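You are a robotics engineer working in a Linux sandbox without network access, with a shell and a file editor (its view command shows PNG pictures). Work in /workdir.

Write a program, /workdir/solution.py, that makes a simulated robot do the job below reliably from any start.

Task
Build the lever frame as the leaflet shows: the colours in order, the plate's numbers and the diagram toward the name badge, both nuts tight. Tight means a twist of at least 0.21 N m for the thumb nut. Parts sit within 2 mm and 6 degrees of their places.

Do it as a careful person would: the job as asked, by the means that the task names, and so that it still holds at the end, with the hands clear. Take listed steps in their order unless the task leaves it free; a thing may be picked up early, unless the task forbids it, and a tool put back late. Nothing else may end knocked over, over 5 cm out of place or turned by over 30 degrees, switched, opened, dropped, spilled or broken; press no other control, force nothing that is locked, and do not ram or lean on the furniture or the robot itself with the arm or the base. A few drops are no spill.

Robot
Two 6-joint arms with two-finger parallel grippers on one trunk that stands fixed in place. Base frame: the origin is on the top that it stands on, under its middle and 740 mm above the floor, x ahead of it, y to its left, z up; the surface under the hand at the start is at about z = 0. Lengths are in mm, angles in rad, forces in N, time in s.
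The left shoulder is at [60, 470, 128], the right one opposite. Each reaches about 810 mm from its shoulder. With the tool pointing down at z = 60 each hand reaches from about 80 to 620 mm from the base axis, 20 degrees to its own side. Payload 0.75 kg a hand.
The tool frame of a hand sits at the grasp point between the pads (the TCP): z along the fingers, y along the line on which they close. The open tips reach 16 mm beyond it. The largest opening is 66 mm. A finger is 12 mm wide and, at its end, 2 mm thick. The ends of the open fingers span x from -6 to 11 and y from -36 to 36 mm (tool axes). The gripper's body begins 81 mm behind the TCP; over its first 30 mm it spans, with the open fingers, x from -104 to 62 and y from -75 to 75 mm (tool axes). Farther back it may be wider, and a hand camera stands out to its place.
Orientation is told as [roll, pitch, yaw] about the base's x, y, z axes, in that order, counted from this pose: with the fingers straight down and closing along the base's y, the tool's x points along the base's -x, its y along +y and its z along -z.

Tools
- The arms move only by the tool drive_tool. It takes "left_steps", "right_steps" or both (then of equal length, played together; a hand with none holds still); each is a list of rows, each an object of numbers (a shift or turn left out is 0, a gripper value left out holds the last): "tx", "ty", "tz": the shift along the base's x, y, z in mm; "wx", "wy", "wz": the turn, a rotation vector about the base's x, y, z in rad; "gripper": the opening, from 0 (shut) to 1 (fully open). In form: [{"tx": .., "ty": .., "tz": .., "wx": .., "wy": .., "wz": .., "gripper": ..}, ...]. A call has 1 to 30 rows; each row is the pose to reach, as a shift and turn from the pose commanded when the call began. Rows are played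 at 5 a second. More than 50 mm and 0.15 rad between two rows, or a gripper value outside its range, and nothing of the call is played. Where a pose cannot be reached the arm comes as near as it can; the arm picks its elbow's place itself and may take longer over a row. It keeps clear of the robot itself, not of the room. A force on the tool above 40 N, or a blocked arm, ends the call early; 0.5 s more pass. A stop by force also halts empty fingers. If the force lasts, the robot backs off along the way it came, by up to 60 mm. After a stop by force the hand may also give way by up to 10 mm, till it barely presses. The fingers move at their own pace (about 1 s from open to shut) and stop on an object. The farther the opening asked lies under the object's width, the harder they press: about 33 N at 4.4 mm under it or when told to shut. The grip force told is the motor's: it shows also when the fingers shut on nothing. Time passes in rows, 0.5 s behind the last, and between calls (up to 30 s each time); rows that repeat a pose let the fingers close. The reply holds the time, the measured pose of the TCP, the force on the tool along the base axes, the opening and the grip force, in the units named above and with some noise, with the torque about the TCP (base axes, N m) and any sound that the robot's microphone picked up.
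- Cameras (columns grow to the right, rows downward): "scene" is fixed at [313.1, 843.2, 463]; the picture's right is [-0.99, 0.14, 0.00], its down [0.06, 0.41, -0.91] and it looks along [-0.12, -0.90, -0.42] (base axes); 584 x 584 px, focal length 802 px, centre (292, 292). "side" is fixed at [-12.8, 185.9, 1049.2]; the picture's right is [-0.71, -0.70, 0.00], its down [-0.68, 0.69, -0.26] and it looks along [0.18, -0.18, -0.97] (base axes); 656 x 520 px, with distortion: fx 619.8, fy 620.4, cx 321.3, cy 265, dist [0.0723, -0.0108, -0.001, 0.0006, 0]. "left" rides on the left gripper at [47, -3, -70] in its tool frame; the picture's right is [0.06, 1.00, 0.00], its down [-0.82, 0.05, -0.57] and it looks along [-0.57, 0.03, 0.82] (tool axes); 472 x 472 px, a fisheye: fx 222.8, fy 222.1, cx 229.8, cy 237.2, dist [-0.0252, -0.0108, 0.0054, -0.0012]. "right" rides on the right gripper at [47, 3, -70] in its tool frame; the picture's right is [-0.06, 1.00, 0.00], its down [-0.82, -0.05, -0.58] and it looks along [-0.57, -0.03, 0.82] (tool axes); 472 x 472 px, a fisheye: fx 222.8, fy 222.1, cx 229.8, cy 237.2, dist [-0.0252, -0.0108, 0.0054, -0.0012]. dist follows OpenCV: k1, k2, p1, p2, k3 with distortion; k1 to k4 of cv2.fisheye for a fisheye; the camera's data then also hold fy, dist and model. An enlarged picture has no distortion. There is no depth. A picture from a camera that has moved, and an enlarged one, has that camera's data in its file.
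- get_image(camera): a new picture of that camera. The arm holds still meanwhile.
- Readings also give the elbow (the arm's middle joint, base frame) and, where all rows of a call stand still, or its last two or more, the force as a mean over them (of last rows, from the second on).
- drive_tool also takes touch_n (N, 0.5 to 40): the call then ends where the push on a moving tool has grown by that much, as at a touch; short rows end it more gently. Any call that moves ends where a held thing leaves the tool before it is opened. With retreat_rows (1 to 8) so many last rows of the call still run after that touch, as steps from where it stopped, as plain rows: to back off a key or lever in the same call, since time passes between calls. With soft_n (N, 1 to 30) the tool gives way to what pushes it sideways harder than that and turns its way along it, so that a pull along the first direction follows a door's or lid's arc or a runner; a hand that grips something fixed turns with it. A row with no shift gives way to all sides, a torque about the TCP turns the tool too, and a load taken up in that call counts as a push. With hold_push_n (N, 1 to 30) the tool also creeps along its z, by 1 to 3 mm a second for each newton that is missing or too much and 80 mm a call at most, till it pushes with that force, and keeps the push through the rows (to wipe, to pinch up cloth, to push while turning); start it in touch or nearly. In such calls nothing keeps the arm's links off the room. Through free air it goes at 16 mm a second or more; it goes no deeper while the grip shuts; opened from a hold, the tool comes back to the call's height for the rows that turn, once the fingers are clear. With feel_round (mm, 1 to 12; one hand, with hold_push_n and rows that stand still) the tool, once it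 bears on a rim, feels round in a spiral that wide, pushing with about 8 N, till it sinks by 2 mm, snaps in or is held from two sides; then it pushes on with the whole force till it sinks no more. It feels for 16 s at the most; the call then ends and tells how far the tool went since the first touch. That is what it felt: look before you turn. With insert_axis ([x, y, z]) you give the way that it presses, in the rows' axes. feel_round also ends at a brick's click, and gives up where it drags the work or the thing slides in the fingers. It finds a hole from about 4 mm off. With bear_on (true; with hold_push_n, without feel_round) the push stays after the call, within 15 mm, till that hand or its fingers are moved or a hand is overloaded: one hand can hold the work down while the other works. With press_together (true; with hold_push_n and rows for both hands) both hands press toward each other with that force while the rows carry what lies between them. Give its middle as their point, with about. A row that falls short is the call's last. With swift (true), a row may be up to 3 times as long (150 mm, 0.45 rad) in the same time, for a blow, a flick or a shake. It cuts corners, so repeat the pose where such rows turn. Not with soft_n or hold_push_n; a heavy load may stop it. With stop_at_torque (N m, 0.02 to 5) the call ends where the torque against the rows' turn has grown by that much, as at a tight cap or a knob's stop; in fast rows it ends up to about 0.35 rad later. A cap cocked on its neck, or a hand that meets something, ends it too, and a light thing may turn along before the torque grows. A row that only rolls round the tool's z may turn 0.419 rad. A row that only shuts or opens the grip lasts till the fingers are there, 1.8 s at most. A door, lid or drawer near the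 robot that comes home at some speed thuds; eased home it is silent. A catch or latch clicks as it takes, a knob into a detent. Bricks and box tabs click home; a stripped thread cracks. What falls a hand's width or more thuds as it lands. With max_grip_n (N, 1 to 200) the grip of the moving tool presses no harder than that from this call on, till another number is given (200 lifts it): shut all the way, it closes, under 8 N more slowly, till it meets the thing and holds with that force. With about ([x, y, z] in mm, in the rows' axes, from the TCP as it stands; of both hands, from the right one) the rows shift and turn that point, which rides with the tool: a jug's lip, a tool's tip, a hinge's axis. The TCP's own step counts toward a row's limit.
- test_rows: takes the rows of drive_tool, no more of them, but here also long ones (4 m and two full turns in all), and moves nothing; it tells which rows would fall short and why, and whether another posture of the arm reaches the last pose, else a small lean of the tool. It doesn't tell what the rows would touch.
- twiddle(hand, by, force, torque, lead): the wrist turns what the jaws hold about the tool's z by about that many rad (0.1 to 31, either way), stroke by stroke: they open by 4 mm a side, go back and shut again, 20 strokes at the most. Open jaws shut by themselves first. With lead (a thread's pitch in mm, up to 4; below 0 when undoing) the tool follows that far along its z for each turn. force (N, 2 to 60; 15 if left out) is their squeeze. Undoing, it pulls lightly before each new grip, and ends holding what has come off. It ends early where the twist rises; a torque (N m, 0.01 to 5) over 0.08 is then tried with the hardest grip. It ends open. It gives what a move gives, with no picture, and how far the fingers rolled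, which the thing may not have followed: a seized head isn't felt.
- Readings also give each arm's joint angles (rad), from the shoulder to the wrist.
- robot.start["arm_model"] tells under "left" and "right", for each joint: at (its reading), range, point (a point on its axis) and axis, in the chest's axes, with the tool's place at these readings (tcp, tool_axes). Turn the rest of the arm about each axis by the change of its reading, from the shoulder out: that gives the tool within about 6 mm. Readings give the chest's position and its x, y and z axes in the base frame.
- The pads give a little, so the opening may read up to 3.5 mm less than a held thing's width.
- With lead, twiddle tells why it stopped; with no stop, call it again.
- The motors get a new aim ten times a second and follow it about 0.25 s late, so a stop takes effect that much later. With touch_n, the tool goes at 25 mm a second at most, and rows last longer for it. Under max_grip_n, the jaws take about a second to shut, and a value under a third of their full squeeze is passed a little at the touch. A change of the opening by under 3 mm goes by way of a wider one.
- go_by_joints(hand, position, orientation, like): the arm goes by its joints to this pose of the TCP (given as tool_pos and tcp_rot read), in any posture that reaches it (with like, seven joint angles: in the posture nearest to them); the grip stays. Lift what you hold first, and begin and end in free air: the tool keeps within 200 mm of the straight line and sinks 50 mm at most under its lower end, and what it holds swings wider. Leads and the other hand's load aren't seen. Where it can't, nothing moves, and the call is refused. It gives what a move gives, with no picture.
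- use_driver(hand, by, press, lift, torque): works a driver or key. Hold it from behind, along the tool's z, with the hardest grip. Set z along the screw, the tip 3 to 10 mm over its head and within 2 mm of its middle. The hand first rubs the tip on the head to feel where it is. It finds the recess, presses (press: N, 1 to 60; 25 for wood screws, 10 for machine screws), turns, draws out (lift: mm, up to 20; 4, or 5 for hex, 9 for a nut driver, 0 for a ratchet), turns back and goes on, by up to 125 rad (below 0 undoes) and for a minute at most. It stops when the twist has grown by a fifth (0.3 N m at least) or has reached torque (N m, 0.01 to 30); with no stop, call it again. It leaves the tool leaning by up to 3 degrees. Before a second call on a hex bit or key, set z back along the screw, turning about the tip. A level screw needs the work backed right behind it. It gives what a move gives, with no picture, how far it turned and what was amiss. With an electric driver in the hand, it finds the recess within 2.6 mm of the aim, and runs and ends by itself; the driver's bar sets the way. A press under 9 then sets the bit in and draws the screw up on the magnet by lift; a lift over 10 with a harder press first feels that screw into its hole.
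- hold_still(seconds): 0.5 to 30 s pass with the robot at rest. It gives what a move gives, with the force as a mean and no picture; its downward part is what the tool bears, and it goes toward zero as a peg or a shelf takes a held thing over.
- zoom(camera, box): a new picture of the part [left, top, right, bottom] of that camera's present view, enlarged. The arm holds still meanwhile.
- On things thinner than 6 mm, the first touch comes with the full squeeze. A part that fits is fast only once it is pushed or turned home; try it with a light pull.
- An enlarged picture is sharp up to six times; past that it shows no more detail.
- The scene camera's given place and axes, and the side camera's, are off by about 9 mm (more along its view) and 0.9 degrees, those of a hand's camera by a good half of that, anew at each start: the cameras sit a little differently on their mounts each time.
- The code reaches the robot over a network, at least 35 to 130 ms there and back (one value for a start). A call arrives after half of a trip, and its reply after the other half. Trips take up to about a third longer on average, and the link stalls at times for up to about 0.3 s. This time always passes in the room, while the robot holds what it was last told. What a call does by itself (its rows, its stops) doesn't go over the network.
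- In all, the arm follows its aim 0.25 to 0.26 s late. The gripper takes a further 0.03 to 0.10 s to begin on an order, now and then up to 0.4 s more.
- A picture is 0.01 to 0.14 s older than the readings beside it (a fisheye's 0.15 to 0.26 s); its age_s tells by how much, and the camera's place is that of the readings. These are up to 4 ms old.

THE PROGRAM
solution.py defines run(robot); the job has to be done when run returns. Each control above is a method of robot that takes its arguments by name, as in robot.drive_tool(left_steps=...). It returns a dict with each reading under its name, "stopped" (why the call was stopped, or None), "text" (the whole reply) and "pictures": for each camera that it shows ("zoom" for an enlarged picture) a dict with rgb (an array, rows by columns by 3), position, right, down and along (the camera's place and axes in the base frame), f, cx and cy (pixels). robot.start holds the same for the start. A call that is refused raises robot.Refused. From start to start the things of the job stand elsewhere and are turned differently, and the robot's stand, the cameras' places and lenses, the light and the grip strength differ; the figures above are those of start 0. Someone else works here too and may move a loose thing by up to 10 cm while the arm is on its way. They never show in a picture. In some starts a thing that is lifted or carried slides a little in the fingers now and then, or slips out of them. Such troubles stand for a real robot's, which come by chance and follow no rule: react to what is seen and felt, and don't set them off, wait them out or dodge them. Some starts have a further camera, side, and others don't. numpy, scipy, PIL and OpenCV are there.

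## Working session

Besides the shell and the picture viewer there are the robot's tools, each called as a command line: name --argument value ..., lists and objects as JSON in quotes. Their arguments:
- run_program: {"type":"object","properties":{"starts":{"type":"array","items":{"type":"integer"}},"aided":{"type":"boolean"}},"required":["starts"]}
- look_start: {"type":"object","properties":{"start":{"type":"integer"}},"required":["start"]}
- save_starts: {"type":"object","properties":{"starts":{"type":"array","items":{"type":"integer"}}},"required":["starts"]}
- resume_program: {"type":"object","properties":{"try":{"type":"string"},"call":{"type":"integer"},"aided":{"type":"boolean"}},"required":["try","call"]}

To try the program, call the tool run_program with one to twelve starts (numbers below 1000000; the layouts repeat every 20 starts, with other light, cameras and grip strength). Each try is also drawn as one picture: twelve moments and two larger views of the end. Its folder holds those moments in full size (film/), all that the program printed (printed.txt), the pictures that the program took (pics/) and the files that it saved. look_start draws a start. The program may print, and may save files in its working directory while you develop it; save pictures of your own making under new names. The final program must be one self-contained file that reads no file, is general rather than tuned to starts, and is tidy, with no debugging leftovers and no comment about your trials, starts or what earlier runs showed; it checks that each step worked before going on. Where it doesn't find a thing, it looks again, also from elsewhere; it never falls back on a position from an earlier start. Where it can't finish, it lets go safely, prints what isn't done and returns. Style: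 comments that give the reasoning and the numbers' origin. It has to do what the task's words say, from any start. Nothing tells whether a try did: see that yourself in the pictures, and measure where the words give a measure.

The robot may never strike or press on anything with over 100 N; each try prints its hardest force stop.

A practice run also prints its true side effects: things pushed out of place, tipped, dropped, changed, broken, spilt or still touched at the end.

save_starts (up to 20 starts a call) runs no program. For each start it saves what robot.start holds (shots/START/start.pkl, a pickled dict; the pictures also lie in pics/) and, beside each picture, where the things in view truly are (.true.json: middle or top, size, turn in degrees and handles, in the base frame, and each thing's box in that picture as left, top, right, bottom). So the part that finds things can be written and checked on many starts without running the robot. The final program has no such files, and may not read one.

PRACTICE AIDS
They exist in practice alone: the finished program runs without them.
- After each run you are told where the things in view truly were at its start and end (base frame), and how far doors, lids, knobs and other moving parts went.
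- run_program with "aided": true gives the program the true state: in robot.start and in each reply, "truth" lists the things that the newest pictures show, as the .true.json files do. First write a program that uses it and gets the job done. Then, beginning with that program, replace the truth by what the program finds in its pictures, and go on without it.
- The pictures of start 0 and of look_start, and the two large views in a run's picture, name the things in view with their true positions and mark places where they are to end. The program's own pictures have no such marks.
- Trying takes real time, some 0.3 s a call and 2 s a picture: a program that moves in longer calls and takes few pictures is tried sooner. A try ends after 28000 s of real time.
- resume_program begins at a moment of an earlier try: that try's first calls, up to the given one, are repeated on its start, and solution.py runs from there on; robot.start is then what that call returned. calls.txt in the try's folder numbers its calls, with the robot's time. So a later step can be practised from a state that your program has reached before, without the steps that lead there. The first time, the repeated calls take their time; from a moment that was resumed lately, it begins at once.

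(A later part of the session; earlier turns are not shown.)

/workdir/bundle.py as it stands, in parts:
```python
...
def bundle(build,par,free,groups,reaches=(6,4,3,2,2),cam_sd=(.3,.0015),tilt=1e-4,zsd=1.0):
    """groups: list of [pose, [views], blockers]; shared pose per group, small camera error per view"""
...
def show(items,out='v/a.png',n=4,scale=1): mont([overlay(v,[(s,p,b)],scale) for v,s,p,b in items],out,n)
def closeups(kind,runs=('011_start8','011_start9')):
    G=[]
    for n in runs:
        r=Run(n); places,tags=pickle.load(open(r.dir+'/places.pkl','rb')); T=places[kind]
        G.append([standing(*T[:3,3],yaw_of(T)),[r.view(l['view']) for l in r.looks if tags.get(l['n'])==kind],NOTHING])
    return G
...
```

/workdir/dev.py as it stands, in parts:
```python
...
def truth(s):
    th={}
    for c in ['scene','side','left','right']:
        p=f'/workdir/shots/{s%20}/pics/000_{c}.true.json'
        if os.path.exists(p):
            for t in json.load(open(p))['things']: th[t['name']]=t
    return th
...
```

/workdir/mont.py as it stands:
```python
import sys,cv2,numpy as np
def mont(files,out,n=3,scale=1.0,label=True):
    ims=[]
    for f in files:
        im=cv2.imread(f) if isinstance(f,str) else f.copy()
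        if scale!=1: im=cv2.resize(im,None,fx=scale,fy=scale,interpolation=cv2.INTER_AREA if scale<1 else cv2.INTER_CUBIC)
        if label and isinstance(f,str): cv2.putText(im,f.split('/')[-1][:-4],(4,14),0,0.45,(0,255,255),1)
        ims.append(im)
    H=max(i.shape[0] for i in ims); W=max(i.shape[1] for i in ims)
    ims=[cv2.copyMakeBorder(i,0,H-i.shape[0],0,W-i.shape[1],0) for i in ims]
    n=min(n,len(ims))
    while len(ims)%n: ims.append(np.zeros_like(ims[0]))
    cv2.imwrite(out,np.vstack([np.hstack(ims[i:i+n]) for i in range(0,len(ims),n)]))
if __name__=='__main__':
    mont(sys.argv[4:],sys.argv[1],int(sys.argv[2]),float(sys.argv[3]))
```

```bash
cd /workdir && cat src/p2_vision.py
```

```text
# ----------------------------------------------------------------------------------------------
# Seeing: a shape is laid over a picture and moved till its edges lie on the picture's edges
# ----------------------------------------------------------------------------------------------

DIRECTIONS = 8          # edges are sorted by their direction, in steps of 22.5 degrees
FAINTEST_EDGE = 5.0     # grey levels per pixel; the cameras' grain stays under it once smoothed


def lens_pixels(lens, points):
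    """Column and row of points given in camera axes."""
    centre = np.array([lens["cx"], lens["cy"]])
    if lens.get("model") != "fisheye":
        return points[..., :2] / np.maximum(points[..., 2:], 1e-3) * lens["f"] + centre
    out = np.linalg.norm(points[..., :2], axis=-1, keepdims=True)
    angle = np.arctan2(out, points[..., 2:])
    bent = angle * (1 + sum(k * angle ** (2 * i + 2) for i, k in enumerate(lens["dist"])))
    return points[..., :2] * bent / np.maximum(out, 1e-9) * [lens["f"], lens["fy"]] + centre


class View:
    """One picture, the camera's pose, and the solids (the fingers) that are in its way."""

    def __init__(self, picture, camera, blockers=NOTHING):
        self.lens, self.camera, self.blockers = picture, camera, blockers
        self.image = cv2.GaussianBlur(picture["rgb"].astype(np.float32), (0, 0), 0.7)
        self.size = np.array(self.image.shape[1::-1])
        self.distances = None

    def pixels(self, points):
        return lens_pixels(self.lens, apply(inverse(self.camera), points))

    def shows(self, points, pixels):
        inside = ((pixels > 4) & (pixels < self.size - 5)).all(-1)
        if self.lens.get("model") == "fisheye":
            inside &= np.linalg.norm(pixels - self.size / 2, axis=-1) < self.size[0] / 2 - 10
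        return inside & ((points - self.camera[:3, 3]) @ self.camera[:3, 2] > 5)

    def colours(self, pixels):
        where = pixels.astype(np.float32).reshape(-1, *pixels.shape[-2:])
        found = cv2.remap(self.image, where, None, cv2.INTER_CUBIC, borderMode=cv2.BORDER_REPLICATE)
        return found.reshape(*pixels.shape[:-1], 3)

    def edge_distance(self, pixels, normals):
        """How far each pixel lies from the nearest edge that runs the same way."""
        if self.distances is None:
            gx = cv2.Sobel(self.image, cv2.CV_32F, 1, 0)
            gy = cv2.Sobel(self.image, cv2.CV_32F, 0, 1)
            channel = (gx ** 2 + gy ** 2).argmax(2)[..., None]
            gx, gy = (np.take_along_axis(g, channel, 2)[..., 0] for g in (gx, gy))
            edges = cv2.Canny(gx.astype(np.int16), gy.astype(np.int16), 5 * FAINTEST_EDGE,
                              8 * FAINTEST_EDGE, L2gradient=True) > 0
            angle, step = np.arctan2(gy, gx), np.pi / DIRECTIONS
            self.distances = np.array([cv2.distanceTransform(
                np.uint8(~(edges & (np.abs(wrap(angle - i * step, np.pi)) < 0.9 * step))),
                cv2.DIST_L2, 3) for i in range(DIRECTIONS)])
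        sort = np.round(np.arctan2(normals[:, 1], normals[:, 0]) / np.pi * DIRECTIONS).astype(int)
        at = np.clip(pixels + 0.5, 0, self.size - 1).astype(int)
        return self.distances[sort % DIRECTIONS, at[..., 1], at[..., 0]]

    def edge_offsets(self, pixels, normals, reach):
        """For each pixel, the signed way along its normal to the likeliest edge (NaN: none)."""
        way = np.arange(-reach - 1, reach + 1.01, 0.5)
        line = pixels[:, None] + way[:, None] * normals[:, None]
        side = 1.5 * normals[:, None, ::-1] * [1, -1]
        profile = (self.colours(line - side) + self.colours(line) + self.colours(line + side)) / 3
        slope = np.linalg.norm(profile[:, 2:] - profile[:, :-2], axis=2)
        before, here, after, way = slope[:, :-2], slope[:, 1:-1], slope[:, 2:], way[2:-2]
        peak = (here >= before) & (here > after) & (here > FAINTEST_EDGE)
        worth = np.where(peak, np.sqrt(here) * np.exp(-(way / reach) ** 2), 0)
        best = np.arange(len(pixels)), worth.argmax(1)
        bend = np.minimum(before[best] - 2 * here[best] + after[best], -1e-6)
        offsets = way[best[1]] + 0.25 * (before[best] - after[best]) / bend
        return np.where(worth[best] > 0, offsets, np.nan)


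class Outline:
    """The visible edge samples of a shape in one view, and how they move with the shape."""

    def __init__(self, view, shape, place, blockers, pivot=(0, 0, 0), chosen=None):
        points, tangents = shape.samples(apply(inverse(place), view.camera[:3, 3]))
        if chosen is None:
            chosen = np.flatnonzero(np.isfinite(points[:, 0]))
            world = apply(place, points[chosen])
            shown = view.shows(world, view.pixels(world))
            solids = np.concatenate([shape.solids_at(place), blockers, view.blockers])
            chosen = chosen[shown][~hidden(view.camera[:3, 3], world[shown], solids)]
        self.chosen = chosen = chosen[np.isfinite(points[chosen, 0])]
        points, tangents = points[chosen], tangents[chosen]
        nudged = points + 0.1 * np.vstack([np.zeros(3), np.eye(3)])[:, None]
        pixels = view.pixels(apply(place, nudged))
        self.pixels = pixels[0]
        shift = np.moveaxis(pixels[1:] - pixels[0], 0, 2) / 0.1        # pixels per mm, n x 2 x 3
        self.motion = np.concatenate([shift, np.cross((points - pivot)[:, None], shift)], 2)
        along = np.einsum("nij,nj->ni", shift, tangents)
        length = np.maximum(np.linalg.norm(along, axis=1), 1e-9)
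        self.normals = along[:, ::-1] * [1, -1] / length[:, None]
        # An edge seen end-on piles its samples on a few pixels; they count for that much less.
        self.weights = np.minimum(length / np.linalg.norm(shift, axis=(1, 2)) * 1.41, 1) ** 2

    def misfit(self, view, steps, cap, most=120):
        """Mean distance from the picture's edges (0 to 1) after each of these steps."""
        some = slice(None, None, len(self.pixels) // most + 1)
        pixels = self.pixels[some] + np.einsum("nij,kj->kni", self.motion[some], steps, optimize=True)
        far = np.minimum(view.edge_distance(pixels, self.normals[some]), cap) / cap
        return far @ self.weights[some] / self.weights[some].sum()


class Fit:
    def __init__(self, place, support=0.0, count=0.0, information=None):
        self.pose = place
        self.support = support          # share of the visible outline that lies on edges
        self.count = count              # samples that do
        self.information = information  # inverse covariance of shift and turn, in the part's axes


def stepped(place, step, pivot):
    """place, shifted along its own axes and turned about its own point pivot."""
    return place @ pose(np.add(pivot, step[:3]), step[3:]) @ pose(np.negative(pivot))


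def refine(views, shape, guess, spread, blockers, pivot, step, reaches):
    """Gauss-Newton on the edges' offsets, looking less and less far for each sample's edge."""
    chosen = [None] * len(views)
    for k, reach in enumerate(reaches):
        place = stepped(guess, step, pivot)
        outlines = [Outline(view, shape, place, blockers, pivot, None if k % 3 == 0 else seen)
                    for view, seen in zip(views, chosen)]
        chosen = [outline.chosen for outline in outlines]
        used = [(v, o) for v, o in zip(views, outlines) if len(o.pixels)]
        if sum(o.weights.sum() for o in outlines) < 8:
            return Fit(guess), step
        offsets = np.concatenate([v.edge_offsets(o.pixels, o.normals, reach) for v, o in used])
        rates = np.vstack([np.einsum("ni,nij->nj", o.normals, o.motion) for _, o in used])
        shares = np.concatenate([o.weights for _, o in used])
        found = np.isfinite(offsets)
        offsets = np.where(found, offsets, 0)
        # Neighbouring samples err alike, so all of them together count as 40, each good to 0.4 px.
        trust = min(1, 40 / shares.sum()) / max(0.4, reach / 5) ** 2
        change = np.zeros(6)
        for _ in range(4):
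            left = offsets - rates @ change
            weights = trust * shares * found / (1 + (left / (0.25 * reach)) ** 2)
            information = rates.T * weights @ rates
            change = np.linalg.solve(information + np.diag(spread ** -2),
                                     rates.T @ (weights * offsets) - step / spread ** 2)
        step = step + change
    count = shares @ (found * np.exp(-((offsets - rates @ change) / 1.2) ** 2))
    return Fit(stepped(guess, step, pivot), count / shares.sum(), count, information), step


def fit(views, shape, guess, spread, blockers=NOTHING, pivot=(0, 0, 0), starts=4):
    """The shape's pose near guess. spread: how far off guess may be (mm and rad, its own axes)."""
    spread = np.array(spread, float)
    outlines = [(v, Outline(v, shape, guess, blockers, pivot)) for v in views]
    outlines = [(v, o) for v, o in outlines if o.weights.sum() >= 4]
    if not outlines:
        return Fit(guess)
    motion = np.concatenate([o.motion for _, o in outlines])
    apart = np.einsum("nij,nik->jk", motion, motion) / len(motion)    # mean square pixels a step

    def misfit(steps, cap):
        unlikely = 0.004 * ((steps / spread) ** 2).sum(1)
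        return np.mean([o.misfit(v, steps, cap) for v, o in outlines], 0) + unlikely

    # Parallel edges make for many false fits: try poses at random, and follow the best few.
    chance = np.random.default_rng(0)
    steps = np.vstack([np.zeros(6), chance.normal(size=(1500, 6)) * spread * 1.2])
    cap = np.clip(np.sqrt(np.diag(apart) @ spread ** 2) / 2, 3, 8)
    for scale in (0.35, 0.15):
        best = steps[np.argsort(misfit(steps, cap))[:30]]
        steps = np.vstack([best, np.repeat(best, 25, 0) + chance.normal(size=(750, 6)) * spread * scale])
        cap = max(3, cap * 0.7)
    steps, fits = steps[np.argsort(misfit(steps, cap))[:300]], []
    while len(steps) and len(fits) < starts:
        found, step = refine(views, shape, guess, spread, blockers, pivot, steps[0],
                             (5, 4, 3, 2.5, 2, 2))
        fits.append((found.support - 0.002 * ((step / spread) ** 2).sum(), found))
        for tried in (steps[0], step):
            steps = steps[np.einsum("kj,jl,kl->k", steps - tried, apart, steps - tried) > 2.0 ** 2]
    return max(fits, key=lambda pair: pair[0])[1]


def search(view, shape, rests, middle, half, yaws, blockers=NOTHING, most=8):
    """Likely poses of the shape anywhere in a rectangle of the table, best first.

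    rests: its poses on the spot (how it lies, how high) before it is turned by one of yaws."""
    tile = 50.0                                # over this width a shape's look hardly changes
    scale = np.linalg.norm(view.camera[:3, 3] - [*middle, 0]) / view.lens["f"]      # mm a pixel
    line = np.arange(-tile / 2, tile / 2, max(2.0 * scale, 1.2))
    grid = np.array([(x, y, 0) for x in line for y in line])
    counts = np.ceil(np.array(half) * 2 / tile).astype(int)
    spots = [middle + (np.array(index) - (counts - 1) / 2) * tile for index in np.ndindex(*counts)]
    found = []
    for spot in spots:
        for yaw in yaws:
            for rest in rests:
                place = standing(*spot, 0, yaw) @ rest
                outline = Outline(view, shape, place, blockers)
                if outline.weights.sum() < 0.15 * len(shape.points):
                    continue
                misfit = outline.misfit(view, np.c_[grid @ place[:3, :3], 0 * grid], 4, most=90)
                found.append((misfit.min(), pose(grid[misfit.argmin()]) @ place))
    poses = []
    for _, place in sorted(found, key=lambda pair: pair[0]):
        gaps = [difference(place, other) for other in poses]
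        if all(np.linalg.norm(d[:3]) > 8 or np.linalg.norm(d[3:]) > 0.3 for d in gaps):
            poses.append(place)
            if len(poses) == most:
                break
    return poses
```

```bash
cd /workdir && cat src/p3_arm.py src/p4_job.py
```

```text
# ----------------------------------------------------------------------------------------------
# An arm: its readings are some degrees off and its joints stick, and this layer hides both
# ----------------------------------------------------------------------------------------------

JOINTS = [0, 1, 3, 4, 5, 6]     # the readings list seven joints, but the third never moves
WIDEST = 66.0                   # the gripper's largest opening
TIPS = 16.0                     # how far the fingertips reach beyond the TCP
POINTING_DOWN = np.diag([-1.0, 1.0, -1.0, 1.0])
# A joint stays this far (rad) behind its aim, whichever way it goes: measured by going to and fro.
FRICTION_LAG = np.array([2.5, 11.5, 6.5, 1.5, 2.0, 1.0]) / 1000
# Roughly the mm that the fingertips go for one rad of each joint.
LEVERAGE = np.array([500, 500, 350, 190, 190, 50])


class Trouble(Exception):
    """A step did not work; the message says what was seen or felt."""


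def hand_at(x, y, z, yaw=0.0):
    """Fingers down; at yaw 0 they close along y and the camera is on the robot's side."""
    return standing(x, y, z, yaw) @ POINTING_DOWN


def camera_of(picture):
    return from_axes(picture["right"], picture["down"], picture["along"], picture["position"])


class Arm:
    """All poses that go in and out are true ones, as far as offsets and mount are known."""

    def __init__(self, robot, side):
        self.robot, self.side = robot, side
        model, chest = robot.start["arm_model"][side], np.array(robot.start["chest position"])
        self.home = np.array(model["at"])[JOINTS]
        self.points = np.array(model["point"])[JOINTS] + chest
        self.axes = unit(np.array(model["axis"])[JOINTS])
        self.home_tool = from_axes(*model["tool_axes"], model["tcp"] + chest)
        self.offsets = np.zeros(6)      # true joint angles less read ones
        self.joints = self.home         # as read
        self.note(robot.hold_still(seconds=0.5))
        # The pose last commanded: the hand starts out told to point straight down, and sags from it.
        self.aim = hand_at(*self.read[:3, 3])
        if np.linalg.norm(difference(self.aim, self.read)) > 0.05:
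            self.aim = self.read
        self.sag = self.solve(self.aim, self.joints) - self.joints      # friction apart
        self.heading = np.zeros(6)      # the way each joint went last
        self.goal = self.joints         # where the last move was to end
        self.lens = robot.get_image(camera=side)["pictures"][side]
        self.told_mount = inverse(self.read) @ camera_of(self.lens)
        self.mount = self.told_mount    # the camera's true pose in tool axes

    def forward(self, joints):
        """The tool's pose at these joint angles, and how it changes with each of them."""
        m, axes, points = np.eye(4), [], []
        for axis, point, angle in zip(self.axes, self.points, joints - self.home):
            axes.append(m[:3, :3] @ axis)
            points.append(apply(m, point))
            m = m @ pose(point, axis * angle) @ pose(-point)
        m = m @ self.home_tool
        return m, np.vstack([np.cross(axes, m[:3, 3] - points).T, np.transpose(axes)])

    def solve(self, target, joints):
        for _ in range(40):
            m, rates = self.forward(joints)
            step = np.linalg.lstsq(rates, difference(target, m), rcond=None)[0]
            size = np.abs(step).max()
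            joints = joints + step * min(1, 0.3 / max(size, 1e-9))
            if size < 1e-4:
                return joints
        raise Trouble(f"the {self.side} arm cannot reach {np.round(target[:3, 3])}")

    def note(self, reply):
        roll, pitch, yaw = reply[self.side + "_tcp_rot"]
        self.read = (standing(*reply[self.side + "_tool_pos"], yaw) @ pose(turn=(0, pitch, 0))
                     @ pose(turn=(roll, 0, 0)) @ POINTING_DOWN)
        # The pose is told more finely than the joint angles, which only pick the posture.
        self.joints = self.solve(self.read, np.array(reply[self.side + "_joint angles"])[JOINTS])
        self.gap = reply[self.side + "_finger_gap"]
        self.reply = reply

    @property
    def tool(self):
        return self.forward(self.joints + self.offsets)[0]

    def play(self, aims, grip=None, **options):
        """Sends these aims, one a row."""
        for first in range(0, len(aims), 30):
            some = aims[first:first + 30]
            rows = [dict(zip(("tx", "ty", "tz", "wx", "wy", "wz"), difference(aim, self.aim).tolist()))
                    for aim in some]
            if grip is not None:
                rows[0]["gripper"] = float(np.clip(grip / WIDEST, 0, 1))
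            self.note(self.robot.drive_tool(**{self.side + "_steps": rows}, **options))
            self.aim = some[-1]
            behind = difference(self.aim, self.read)
            short = np.linalg.norm(behind[:3]) > 35 or np.linalg.norm(behind[3:]) > 0.15
            if self.reply["stopped"] or short:
                self.lose_aim()
                raise Trouble(f"the {self.side} arm stopped: {self.reply['stopped'] or 'it fell short'}")

    def lose_aim(self):
        """After the robot has moved by itself its aim is not known; it lies near the reading."""
        self.aim, self.goal = self.read, self.joints
        self.sag, self.heading = np.zeros(6), np.zeros(6)

    def move(self, *targets, pace=35, grip=None, touching=False, rest=1):
        """Straight lines through the targets, at pace mm a row.

        Each joint's aim leads by its friction lag. What lag is left at the end is learned, unless
        the hand is touching something: then it is the push (about 1 N a mm)."""
        joints, aims = (self.goal if touching else self.joints), []
        here = self.forward(joints + self.offsets)[0]
        for target in targets:
            step = difference(target, here)
            rows = int(np.ceil(max(np.linalg.norm(step[:3]) / pace, np.linalg.norm(step[3:]) / 0.11, 1)))
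            for row in range(1, rows + 1):
                before = joints
                joints = self.solve(moved(here, step * row / rows), joints + self.offsets) - self.offsets
                going = np.abs(joints - before) * LEVERAGE * rows > 0.25
                self.heading = np.where(going, np.sign(joints - before), self.heading)
                aims.append(self.forward(joints + self.sag + FRICTION_LAG * self.heading)[0])
            here = target
        self.goal = joints
        self.play(aims + aims[-1:] * rest, grip)
        if not touching:
            self.sag = self.sag + 0.6 * (self.goal - self.joints)       # part of it is chance

    def settle(self, target, within=0.7, point=(0, 0, TIPS), tries=6):
        """Corrects till this point of the tool is within so many mm of where target puts it."""
        for _ in range(tries):
            tool, rates = self.forward(self.joints + self.offsets)
            off = apply(target, point) - apply(tool, point)
            if np.linalg.norm(difference(target, tool)[3:]) > 0.012:
                self.move(target, pace=10)
            elif np.linalg.norm(off * [1, 1, 0.6]) > within:
                # The wrist joints only move in jumps, so the three big joints take up the rest.
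                rates = rates[:3, :3] + np.cross(rates[3:, :3].T, tool[:3, :3] @ point).T
                change = np.r_[np.linalg.solve(rates, off), 0, 0, 0]
                self.move(self.forward(self.joints + self.offsets + change)[0], pace=10)
            else:
                return

    def grip(self, opening, **options):
        """Opens or shuts the fingers where they are. Returns the gap."""
        self.play([self.aim] * 2, opening, **options)
        return self.gap

    def look(self, points=None):
        """A view from the hand's camera: the whole picture, or enlarged to hold these points."""
        if points is None:
            picture = self.robot.get_image(camera=self.side)["pictures"][self.side]
        else:
            pixels = lens_pixels(self.lens, apply(inverse(self.tool @ self.mount), points))
            size = self.lens["rgb"].shape[0]
            low = np.clip(pixels.min(0) - 4, 0, size - 40)
            high = np.clip(pixels.max(0) + 4, low + 40, size)
            box = [int(edge) for edge in (*low, *high)]
            picture = self.robot.zoom(camera=self.side, box=box)["pictures"]["zoom"]
        # The arm creeps a little after a move; the camera's data say where it has got to.
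        self.read = camera_of(picture) @ inverse(self.told_mount)
        self.joints = self.solve(self.read, self.joints)
        tool = self.tool
        return View(picture, tool @ self.mount, fingers_shape(self.gap).solids_at(tool))


def corners(place, x, y, z):
    return apply(place, [(a, b, c) for a in x for b in y for c in z])


def calibrate(arms, fingers, sightings):
    """Finds each arm's joint offsets and camera mount, and the base's pose, from what they saw.

    fingers: for each arm, its fingers' fit in camera axes. sightings: (arm, its joints, the base's
    fit in camera axes). Returns the base's pose and the worst sighting's misfit, in sigmas."""
    # What to expect of the offsets (rad) and of the mount (mm, rad), from the robot's description.
    spread = np.tile([0.03, 0.01, 0.01, 0.05, 0.05, 0.05, 5, 5, 7, 0.007, 0.007, 0.007], len(arms))
    arm, joints, seen = sightings[0]
    first = arm.forward(joints + arm.offsets)[0] @ arm.mount @ seen.pose

    def take(x):
        for arm, own in zip(arms, (x[3:] * spread).reshape(-1, 12)):
            arm.offsets, arm.mount = own[:6], moved(arm.told_mount, own[6:])
        return standing(first[0, 3] + x[0], first[1, 3] + x[1], 0, yaw_of(first) + x[2] / 100)

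    def misfit(seen, expected):
        # Beyond the picture's own error, the arm bends and the model errs by 0.3 mm and 0.1 degree.
        doubt = np.linalg.inv(seen.information + 1e-3 * np.eye(6)) + np.diag([0.3] * 3 + [0.0017] * 3) ** 2
        error = difference(inverse(seen.pose) @ expected, np.eye(4))
        return np.linalg.solve(np.linalg.cholesky(doubt), error)

    def misfits(x):
        base = take(x)
        of_base = [misfit(seen, inverse(arm.forward(joints + arm.offsets)[0] @ arm.mount) @ base)
                   for arm, joints, seen in sightings]
        of_fingers = [misfit(seen, inverse(arm.mount)) for arm, seen in zip(arms, fingers)]
        return np.concatenate(of_base + of_fingers + [x[3:]])

    best = least_squares(misfits, np.zeros(3 + len(spread)), x_scale="jac", ftol=1e-4)
    return take(best.x), np.linalg.norm(best.fun[:6 * len(sightings)].reshape(-1, 6), axis=1).max()

# ----------------------------------------------------------------------------------------------
# The job
# ----------------------------------------------------------------------------------------------

ORDER = ["yellow", "red", "blue", "black", "brown", "white"]      # the leaflet's levers 1 to 6
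PAD_X = 3.7                     # the middle of the fingertips, in tool axes
QUARTER = np.pi / 2


class Part:
    def __init__(self, name, shape, place):
        self.name, self.shape, self.pose = name, shape, place


class Job:
    def __init__(self, robot):
        self.robot = robot
        self.left, self.right = Arm(robot, "left"), Arm(robot, "right")
        self.base = None
        self.parts = []

    def blockers(self, *but):
        solids = [part.shape.solids_at(part.pose) for part in self.parts if part not in but]
        return np.concatenate([NOTHING] + solids)

    def park(self, arm):
        arm.move(hand_at(290, 310 if arm is self.left else -300, 225))

    def survey(self):
        arms, fingers, sightings = (self.left, self.right), [], []
        for arm in arms:
            self.park(arm)
            shape = fingers_shape(arm.gap)
            shape.solids = NOTHING
            seen = fit([View(arm.look().lens, arm.told_mount)], shape, np.eye(4), [5, 4, 7] + [0.008] * 3)
            seen.pose = inverse(arm.told_mount) @ seen.pose
            arm.mount = inverse(seen.pose)
            fingers.append(seen)
        for arm, sign in zip(arms, (1, -1)):
            for x, y, z, yaw in ((300, 130, 210, 0), (270, 70, 150, -90), (290, 0, 150, 0), (220, 40, 180, 45)):
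                arm.move(hand_at(x, 20 + sign * y, z, sign * np.radians(yaw)), rest=2)
                view = arm.look()
                guesses = search(view, BASE, [standing(0, 0, -12), standing(0, 0, 12)], np.array([280, 45]),
                                 (75, 75), np.radians(np.arange(-120, -59, 5)), most=4)
                seen = max((fit([view], BASE, guess, [6, 6, 12, 0.06, 0.06, 0.03], starts=2)
                            for guess in guesses), key=lambda f: f.count)
                seen.pose = inverse(view.camera) @ seen.pose
                sightings.append((arm, arm.joints, seen))
            self.park(arm)
        place, worst = calibrate(arms, fingers, sightings)
        self.base = Part("base", BASE, place)
        self.parts.append(self.base)
        return worst
```

```bash
cd /workdir && cat src/hooks.py src/dev_lever.py dev.py
```

```text
# ---- development hooks ----
import pickle, base64, zlib, time, os, traceback
np.set_printoptions(precision=2, suppress=True, linewidth=170)
LOG = dict(fits=[], moves=[], looks=[], truth=[], notes=[], replies=[], pics=[])
class Spy:
    def __init__(s, robot, n=0):
        s.r, s.n, s.start, s.Refused, s.t, s.truth = robot, n, robot.start, robot.Refused, 0, {}
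        s.see(robot.start)
    def see(s, out):
        s.t = out.get('time', s.t)
        tr = out.get('truth')
        if tr:
            LOG['truth'].append((s.n, tr))
    def __getattr__(s, name):
        if name.startswith('__'): raise AttributeError(name)
        def call(**k):
            out = getattr(s.r, name)(**k); s.n += 1; s.see(out)
            for c, p in (out.get('pictures') or {}).items(): p['call'] = s.n; p['cam'] = c; LOG['pics'].append(s.n)
            if name not in ('zoom', 'get_image'):
                LOG['replies'].append((s.n, name, {a: b for a, b in k.items() if 'steps' not in a}, {a: b for a, b in out.items() if a not in ('pictures', 'truth', 'arm_model')}))
            return out
        return call
SPY = [None]
def shape_name(shape):
    return next((k for k, v in globals().items() if v is shape), None) or shape
def light(v):
    return ({k: x for k, x in v.lens.items() if k != 'rgb'}, v.camera, v.blockers)
_fit = fit
def fit(views, shape, guess, spread, blockers=NOTHING, pivot=(0, 0, 0), starts=4):
    f = _fit(views, shape, guess, spread, blockers, pivot, starts)
    name = shape_name(shape)
    LOG['fits'].append(dict(views=[light(v) for v in views], shape=name if isinstance(name, str) else dict(name.__dict__), guess=guess, spread=spread, blockers=blockers, pivot=pivot, starts=starts,
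                            pose=f.pose, support=f.support, count=f.count, information=f.information, n=SPY[0].n))
    return f
_move = Arm.move
def move(self, *a, **k):
    before = self.joints
    try: return _move(self, *a, **k)
    finally: LOG['moves'].append(dict(n=SPY[0].n, side=self.side, before=before, goal=self.goal, joints=self.joints, aim=self.solve(self.aim, self.joints), heading=self.heading, sag=self.sag, k=k,
                                      off=difference(self.tool, self.forward(self.goal + self.offsets)[0]), tool=self.tool))
Arm.move = move
_look = Arm.look
def look(self, points=None):
    v = _look(self, points)
    LOG['looks'].append(dict(n=SPY[0].n, side=self.side, view=light(v), joints=self.joints, gap=self.gap, tool=self.tool, mount=self.mount, offsets=self.offsets))
    return v
Arm.look = look
def freeze(o):
    if isinstance(o, Spy): return ('@spy',)
    if isinstance(o, Shape): return ('@shape', shape_name(o))
    if isinstance(o, dict): return {k: freeze(v) for k, v in o.items()}
    if isinstance(o, list): return [freeze(v) for v in o]
    if type(o).__name__ in ('Arm', 'Job', 'Part', 'Fit'): return ('@obj', type(o).__name__, id(o), freeze(o.__dict__))
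    if isinstance(o, np.ndarray) and o.dtype == np.uint8: return np.zeros_like(o)
    return o
def thaw(o, seen):
    if isinstance(o, tuple) and o and isinstance(o[0], str) and o[0][:1] == '@':
        if o[0] == '@spy': return SPY[0]
        if o[0] == '@shape': return globals()[o[1]]
        if o[2] not in seen:
            seen[o[2]] = x = object.__new__(globals()[o[1]]); x.__dict__.update(thaw(o[3], seen))
        return seen[o[2]]
    if isinstance(o, dict): return {k: thaw(v, seen) for k, v in o.items()}
    if isinstance(o, list): return [thaw(v, seen) for v in o]
    return o
def checkpoint(job, name):
    SPY[0].hold_still(seconds=0.5)
    pickle.dump((SPY[0].n, freeze(job)), open(f'ck_{name}.pkl', 'wb')); print('checkpoint', name, 'call', SPY[0].n, 't', SPY[0].t)
def restore():
    SPY[0].n, state = pickle.loads(zlib.decompress(base64.b64decode(CKPT)))
    return thaw(state, {})
def say(*a): print(f'[{SPY[0].n} {SPY[0].t:.0f}s]', *a)
def xyzw(m): return np.r_[m[:3, 3], np.degrees(turn_of(m))]
_run = globals().get('run')
def run(robot):
    SPY[0] = Spy(robot); t = time.time()
    try: experiment(SPY[0])
    except Exception: traceback.print_exc(limit=-4, file=__import__('sys').stdout)
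    finally:
        pickle.dump(LOG, open('log.pkl', 'wb')); print('calls', SPY[0].n, 'time', SPY[0].t, 'real', round(time.time() - t))
def experiment(robot):
    job = Job(robot); job.survey(); a = job.left
    v = a.look()
    c = search(v, LEVER, [standing(0, 0, 6)], np.array([265, 325]), (125, 125), np.radians(np.arange(-130, -49, 10)), most=16)
    F = sorted([fit([v], LEVER, p, [2, 2, 1, .005, .005, .08], starts=2) for p in c], key=lambda f: -f.support); L = []
    for f in F:
        if f.support > .6 and all(np.linalg.norm((f.pose - g.pose)[:2, 3]) > 35 for g in L): L.append(Part('l', LEVER, f.pose))
    job.parts += L
    mid = np.mean([l.pose[:3, 3] for l in L], 0)
    lever = min(L, key=lambda l: np.linalg.norm(l.pose[:3, 3] - mid - [43, -56, 0])); tags = {}
    grasp = hand_at(0, 3.3, 97, QUARTER)
    for T in (pose((0, 0, 60), (0, .6, 0)) @ hand_at(0, 0, 90, np.pi), pose((30, 0, 60), (0, .8, 0)) @ hand_at(0, 0, 70, np.pi + .5), pose((0, 0, 55)) @ grasp):
        a.move(pose((0, 0, 25)) @ lever.pose @ T, lever.pose @ T, rest=2, grip=66 if len(tags) < 2 else 30)
        v = a.look(corners(lever.pose, span(25), span(30), (0, 121))); tags[robot.n] = 'lever'
    f = fit([v], LEVER, lever.pose, [2, 2, .5, .003, .003, .03], job.blockers(lever))
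    lever.pose = standing(*f.pose[:2, 3], 6, yaw_of(f.pose)); places = dict(lever=lever.pose)
    a.move(lever.pose @ grasp, pace=20); a.settle(lever.pose @ grasp, 1.0); a.look(corners(lever.pose, span(25), span(30), (0, 100))); tags[robot.n] = 'lever'
    pickle.dump((places, tags), open('places.pkl', 'wb'))
    say('gap', a.grip(0), a.reply['left_grasp_force'])
    held = inverse(a.tool) @ lever.pose
    a.move(raised(a.tool, 15), pace=8); a.move(raised(a.tool, 30)); k = 2
    seat = lambda: job.base.pose @ pose((SOCKET_X[k], ROW_Y, SLAB_TOP))
    LEAN = np.radians([3, -4.5, 0])
    at = lambda dx, dy, dz, lean=1: seat() @ pose((dx - 9.3, dy - 22.3, 12 + dz), lean * LEAN) @ pose((9, 22, 0)) @ inverse(held)
    def measure(keep=True):
        nonlocal held
        v = a.look(corners(seat(), (-45, 45), (-45, 60), (0, 40)))
        f = fit([v], LEVER, a.tool @ held, [.5, 1., .7, .03, .007, .015], pivot=(0, 0, 84)); lever.pose = f.pose; slid = xyzw(inverse(held) @ inverse(a.tool) @ f.pose); held = inverse(a.tool) @ f.pose
        b = fit([v], BASE, job.base.pose, [1.5, 1.5, 1, .003, .003, .006], job.blockers(job.base), pivot=(SOCKET_X[0], ROW_Y, GRID_TOP)); job.base.pose = b.pose
        return np.round(xyzw(inverse(seat()) @ lever.pose), 1), round(f.support, 2), 'slid', np.round(slid[[1, 2, 3]], 1)
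    a.move(raised(at(2, 2, 50), 0)); a.move(at(2, 2, 8), pace=15); measure(); rng = np.random.default_rng(1)
    for i in range(12):
        ex, ey, ez = rng.uniform(-1, 1, 3) * (i > 1)
        a.move(at(2 + ex, 2 + ey, 3 + ez), pace=5); a.settle(at(2 + ex, 2 + ey, 3 + ez), 0.8, apply(held, (-9, -22, 0)), 4); m = measure(); c = apply(inverse(seat()) @ lever.pose, (-9, -22, 0)) - [-9.3, -22.3, 12]
        a.move(*[at(x + ex, y + ey, z + ez, l) for x, y, z, l in ((2, 2, -2.5, 1), (-2, -2, -5, 1), (-1.5, -1.5, -9, .5), (.3, .3, -12, 0))], touching=True, pace=1.5)
        say(np.round(c, 1), '->', *measure(), a.reply['left_ft_force'])
        a.move(at(.3, .3, 8, 0), touching=True, pace=5); a.move(at(2, 2, 8)); measure()
import sys,pickle,json,time,glob,os
import numpy as np, cv2
for f in sorted(glob.glob('/workdir/src/p[0-9]*.py')): exec(open(f).read())
from mont import mont
np.set_printoptions(precision=2,suppress=True,linewidth=170)
def xyzw(m): return np.r_[m[:3,3],np.degrees(turn_of(m))]
def overlay(view,items,scale=1,im=None):
    if im is None: im=cv2.resize(view.lens['rgb'][:,:,::-1],None,fx=scale,fy=scale,interpolation=cv2.INTER_CUBIC)
    for shape,place,bl in items:
        o=Outline(view,shape,place,bl)
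        if not len(o.pixels): continue
        d=view.edge_offsets(o.pixels,o.normals,2)
        for u,n,e,w in zip(o.pixels,o.normals,d,o.weights):
            if w<0.05: continue
            p=(u+0.5)*scale-0.5; t=np.array([-n[1],n[0]])*1.2*scale**.5
            cv2.line(im,tuple(np.round((p-t)*16).astype(int)),tuple(np.round((p+t)*16).astype(int)),(0,255,0) if abs(e)<0.7 else (0,0,255),1,cv2.LINE_AA,4)
    return im
def truth(s):
    th={}
    for c in ['scene','side','left','right']:
        p=f'/workdir/shots/{s%20}/pics/000_{c}.true.json'
        if os.path.exists(p):
            for t in json.load(open(p))['things']: th[t['name']]=t
    return th
class Run:
    def __init__(s,name):
        s.dir=glob.glob(f'/workdir/runs/{name}')[0]; s.log=pickle.load(open(s.dir+'/log.pkl','rb')); s.__dict__.update(s.log); s.start=int(s.dir.split('start')[-1])
        files=sorted(glob.glob(s.dir+'/pics/*.png'),key=lambda f:int(os.path.basename(f).split('_')[0]))
        calls=s.log.get('pics') or [int(l.split()[0]) for l in open(s.dir+'/calls.txt') if l.split()[-1] in('zoom','get_image')]
        s.file=dict(zip(calls[::-1],files[::-1]))
    def rgb(s,lens): return cv2.imread(s.file[lens['call']])[:,:,::-1].copy()
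    def view(s,v): return View(dict(v[0],rgb=s.rgb(v[0])),v[1],v[2])
    def shape(s,f):
        if isinstance(f['shape'],str): return globals()[f['shape']]
        x=Shape(1); x.__dict__.update(f['shape']); return x
    def show(s,n,scale=1):
        "all fits made on the picture of call n"
        im=None
        for f in s.fits:
            for v in f['views']:
                if v[0]['call']==n: im=overlay(s.view(v),[(s.shape(f),f['pose'],f['blockers'])],scale,im)
        if im is None: im=cv2.resize(cv2.imread(s.file[n]),None,fx=scale,fy=scale)
        cv2.putText(im,str(n),(4,16),0,0.55,(0,255,255),2); return im
    def true(s,n=None):
        "newest truth of each thing up to call n"
        out={}
        for k,tr in s.truth:
            if n is not None and k>n: break
            for t in tr: out[t['name']]=t
        return out
def mkarm(fr):
    a=object.__new__(Arm); a.__dict__.update(fr[3]); return a
```

View /workdir/start0/pics/000_scene.png

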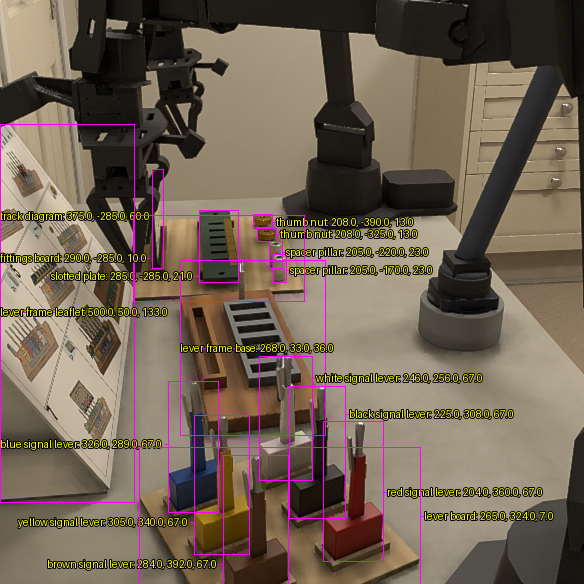

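```bash
cd /workdir && cat b3.py | head -70; sed -n 1,200p bundle.py; ls v | head -50; python3 -c "
from dev import *
for k,t in truth(0).items(): print(k,{a:b for a,b in t.items() if a not in ('name','box')})
"
```

```text
from bundle import *
def lever(p):
    p=O(p); s=Shape(1.2); s.box(span(p.a),span(p.b),(.3,p.h))
    low,high,z=(p.l0,p.l1),(p.h0,p.h1),(34,p.st)
    for x in span(p.t):
        for i in(0,1): s.edge((x,low[i],z[0]),(x,high[i],z[1]),1.5)
        s.edge((x,high[0],p.st),(x,high[1],p.st))
    s.edge((-p.t,high[0],p.st),(p.t,high[0],p.st),.7); s.edge((-p.t,low[0],34),(p.t,low[0],34),.7)
    s.solid(span(p.t),low,z,y_top=high)
    s.tube(0,p.ty,(p.st+2,p.st+6),p.r0); s.tube(0,p.ty,(110,115),p.r1)
    s.solid(span(2.3),(-2.3,10),(p.st,116)); s.solid(span(p.nx),(p.ny,0),(p.n0,p.n1))
    for x in span(p.nx): s.edge((x,p.ny,p.n0),(x,p.ny,p.n1))
    for zz in (p.n0,p.n1): s.edge((-p.nx,p.ny,zz),(p.nx,p.ny,zz),.7)
    if p.pocket:
        s.solid((-14,-10.3),span(27),(0,7)); s.solid((10.3,14),span(27),(0,7)); s.solid(span(14),(-27,-23.2),(0,7)); s.solid(span(14),(23.2,27),(0,7))
    return s
par=dict(a=8.85,b=21.8,h=33.9,l0=-7.7,l1=4.2,h0=-4.8,h1=4.2,st=92,t=2.95,ty=0,r0=2.7,r1=3.6,nx=2.5,ny=-6.2,n0=71,n1=84,pocket=1)
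if __name__=='__main__':
    G=[]
    for n in('009_start1','009_start5'):
        r=Run(n); F=[f for f in r.fits if f['shape']=='LEVER' and f['views'][0][0]['cam']=='zoom'][:4]; T=F[2]['pose']
        l=[l for l in r.looks if F[2]['n']<l['n']<F[3]['n']][0]
        G.append([standing(*T[:2,3],6,yaw_of(T)),[r.view(f['views'][0]) for f in F[:3]]+[r.view(l['view'])],NOTHING])
    A={p['name']:p for p in pickle.load(open('runs/004_start15/log.pkl','rb'))}; T=truth(15)
    for nm,key in(('scene_red','white'),('scene_brown','blue')):
        v=View(A[nm],camera_of(A[nm])); t=T[key+' signal lever']; P=standing(*t['centre'][:2],6,np.radians(t['yaw']))
        f=max([fit([v],lever(par),pose((dx,0,dz))@P,[.1,4,4,.01,.01,.01]) for dx in(-12,-6,0,6,12) for dz in(-12,-6,0,6,12)],key=lambda f:f.count); print(nm,f.support,xyzw(f.pose)-xyzw(P))
        if f.support>.5: G.append([f.pose,[v],NOTHING])
    par,_,J=bundle(lever,par,[k for k in par if k not in('pocket',)],G,(6,5,4,3,3,2,2),zsd=.4)
    show([J[i] for i in (3,7)]+J[8:],n=4)
from dev import *
def bundle(build,par,free,groups,reaches=(6,4,3,2,2),cam_sd=(.3,.0015),tilt=1e-4,zsd=1.0):
    """groups: list of [pose, [views], blockers]; shared pose per group, small camera error per view"""
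    par=dict(par); nv=sum(len(g[1]) for g in groups); N=len(free)+6*len(groups)+6*nv
    x=np.zeros(N); sd=np.r_[[3.]*len(free),np.tile([10,10,zsd,tilt,tilt,.2],len(groups)),np.tile([cam_sd[0]]*3+[cam_sd[1]]*3,nv)]
    def P(x): return {**par,**{k:par[k]+x[i] for i,k in enumerate(free)}}
    for reach in reaches:
        sh=build(P(x)); alts=[]
        for i in range(len(free)):
            for e in (1e-3,-1e-3):
                y=x.copy(); y[i]+=e; a=build(P(y))
                if len(a.samples(np.array([500.,0,0]))[0])==len(sh.samples(np.array([500.,0,0]))[0]): break
            alts.append((a,e))
        J=[];r=[];w=[];k=len(free)+6*len(groups); items=[]
        for gi,(T,views,bl) in enumerate(groups):
            g=len(free)+6*gi
            for v in views:
                place=stepped(T,x[g:g+6]+x[k:k+6],(0,0,0)); o=Outline(v,sh,place,bl); items.append((v,sh,place,bl))
                d=v.edge_offsets(o.pixels,o.normals,reach); A=np.zeros((len(d),N)); A[:,g:g+6]=A[:,k:k+6]=np.einsum('ni,nij->nj',o.normals,o.motion)
                eye=apply(inverse(place),v.camera[:3,3])
                for i,(a,e) in enumerate(alts): A[:,i]=((v.pixels(apply(place,a.samples(eye)[0][o.chosen]))-o.pixels)*o.normals).sum(1)/e
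                ok=np.isfinite(d); J.append(A[ok]); r.append(d[ok]); w.append(o.weights[ok]); k+=6
        J=np.vstack(J); r=np.concatenate(r); w=np.concatenate(w); dx=np.zeros(N)
        for _ in range(5):
            W=w/(1+((r-J@dx)/(.3*reach))**2)*2; H=J.T*W@J+np.diag(sd**-2.); dx=np.linalg.solve(H,J.T@(W*r)-x/sd**2)
        x+=dx
    s=np.sqrt(np.diag(np.linalg.inv(H))); print(' '.join(f'{k}={par[k]+x[i]:.2f}({s[i]:.2f})' for i,k in enumerate(free)),'| med',np.median(abs(r)).round(2))
    out=[stepped(g[0],x[len(free)+6*i:len(free)+6*i+6],(0,0,0)) for i,g in enumerate(groups)]
    print('  z',[round(T[2,3],2) for T in out])
    return P(x),out,items
def show(items,out='v/a.png',n=4,scale=1): mont([overlay(v,[(s,p,b)],scale) for v,s,p,b in items],out,n)
def closeups(kind,runs=('011_start8','011_start9')):
    G=[]
    for n in runs:
        r=Run(n); places,tags=pickle.load(open(r.dir+'/places.pkl','rb')); T=places[kind]
        G.append([standing(*T[:3,3],yaw_of(T)),[r.view(l['view']) for l in r.looks if tags.get(l['n'])==kind],NOTHING])
    return G
class O(dict): __getattr__=dict.__getitem__
a.png
all_scene.png
all_side.png
b.png
lever frame base {'centre': [268.0, 33.0, 36.0], 'size': [290.0, 120.0, 72.0], 'yaw': -85.0, 'tilt': 0, 'foot_top_z': [0.0, 72.0]}
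yellow signal lever {'centre': [305.0, 340.0, 67.0], 'size': [18.0, 44.0, 121.0], 'yaw': -68.0, 'tilt': 0, 'foot_top_z': [6.0, 127.0]}
red signal lever {'centre': [204.0, 360.0, 67.0], 'size': [18.0, 44.0, 121.0], 'yaw': -68.0, 'tilt': 0, 'foot_top_z': [6.0, 127.0]}
blue signal lever {'centre': [326.0, 289.0, 67.0], 'size': [18.0, 44.0, 121.0], 'yaw': -68.0, 'tilt': 0, 'foot_top_z': [6.0, 127.0]}
black signal lever {'centre': [225.0, 308.0, 67.0], 'size': [18.0, 44.0, 121.0], 'yaw': -68.0, 'tilt': 0, 'foot_top_z': [6.0, 127.0]}
brown signal lever {'centre': [284.0, 392.0, 67.0], 'size': [18.0, 44.0, 121.0], 'yaw': -68.0, 'tilt': 0, 'foot_top_z': [6.0, 127.0]}
white signal lever {'centre': [246.0, 256.0, 67.0], 'size': [18.0, 44.0, 121.0], 'yaw': -68.0, 'tilt': 0, 'foot_top_z': [6.0, 127.0]}
slotted plate {'centre': [285.0, -285.0, 21.0], 'size': [272.0, 50.0, 5.0], 'yaw': -90.0, 'tilt': 0, 'foot_top_z': [18.0, 23.0]}
spacer pillar {'centre': [205.0, -220.0, 23.0], 'size': [18.0, 18.0, 34.0], 'yaw': -90.0, 'tilt': 0, 'foot_top_z': [6.0, 41.0]}
track diagram {'centre': [375.0, -285.0, 60.0], 'size': [160.0, 12.0, 108.0], 'yaw': -90.0, 'tilt': 0, 'foot_top_z': [6.0, 114.0]}
thumb nut {'centre': [208.0, -390.0, 13.0], 'size': [30.0, 30.0, 14.0], 'yaw': 90.0, 'tilt': 0, 'foot_top_z': [6.0, 20.0]}
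lever frame leaflet {'centre': [500.0, 50.0, 133.0], 'size': [420.0, 193.0, 265.0], 'yaw': -90.0, 'tilt': 0, 'foot_top_z': [0.0, 266.0]}
fittings board {'centre': [290.0, -285.0, 10.0], 'size': [300.0, 230.0, 20.0], 'yaw': -90.0, 'tilt': 0, 'foot_top_z': [0.0, 20.0]}
lever board {'centre': [265.0, 324.0, 7.0], 'size': [180.0, 170.0, 13.0], 'yaw': -68.0, 'tilt': 0, 'foot_top_z': [0.0, 13.0]}
```

```bash
cd /workdir && cat > b4.py <<'E'
from b3 import *
G=closeups('lever',('012_start10','012_start11'))
print([len(g[1]) for g in G])
par,_,J=bundle(lever,par,[k for k in par if k not in('pocket',)],G,(6,5,4,3,3,2,2),zsd=.4)
show(J,n=4)
E
python3 b4.py
```

```text
[4, 4]
a=8.91(0.02) b=21.77(0.03) h=35.40(0.24) l0=-7.92(0.05) l1=4.07(0.05) h0=-6.45(0.05) h1=2.52(0.07) st=93.46(0.24) t=2.98(0.02) ty=-1.86(0.09) r0=2.84(0.06) r1=3.37(0.04) nx=2.90(0.05) ny=-6.77(0.05) n0=71.00(3.00) n1=84.81(0.28) | med 0.25
  z [np.float64(5.86), np.float64(5.71)]
```

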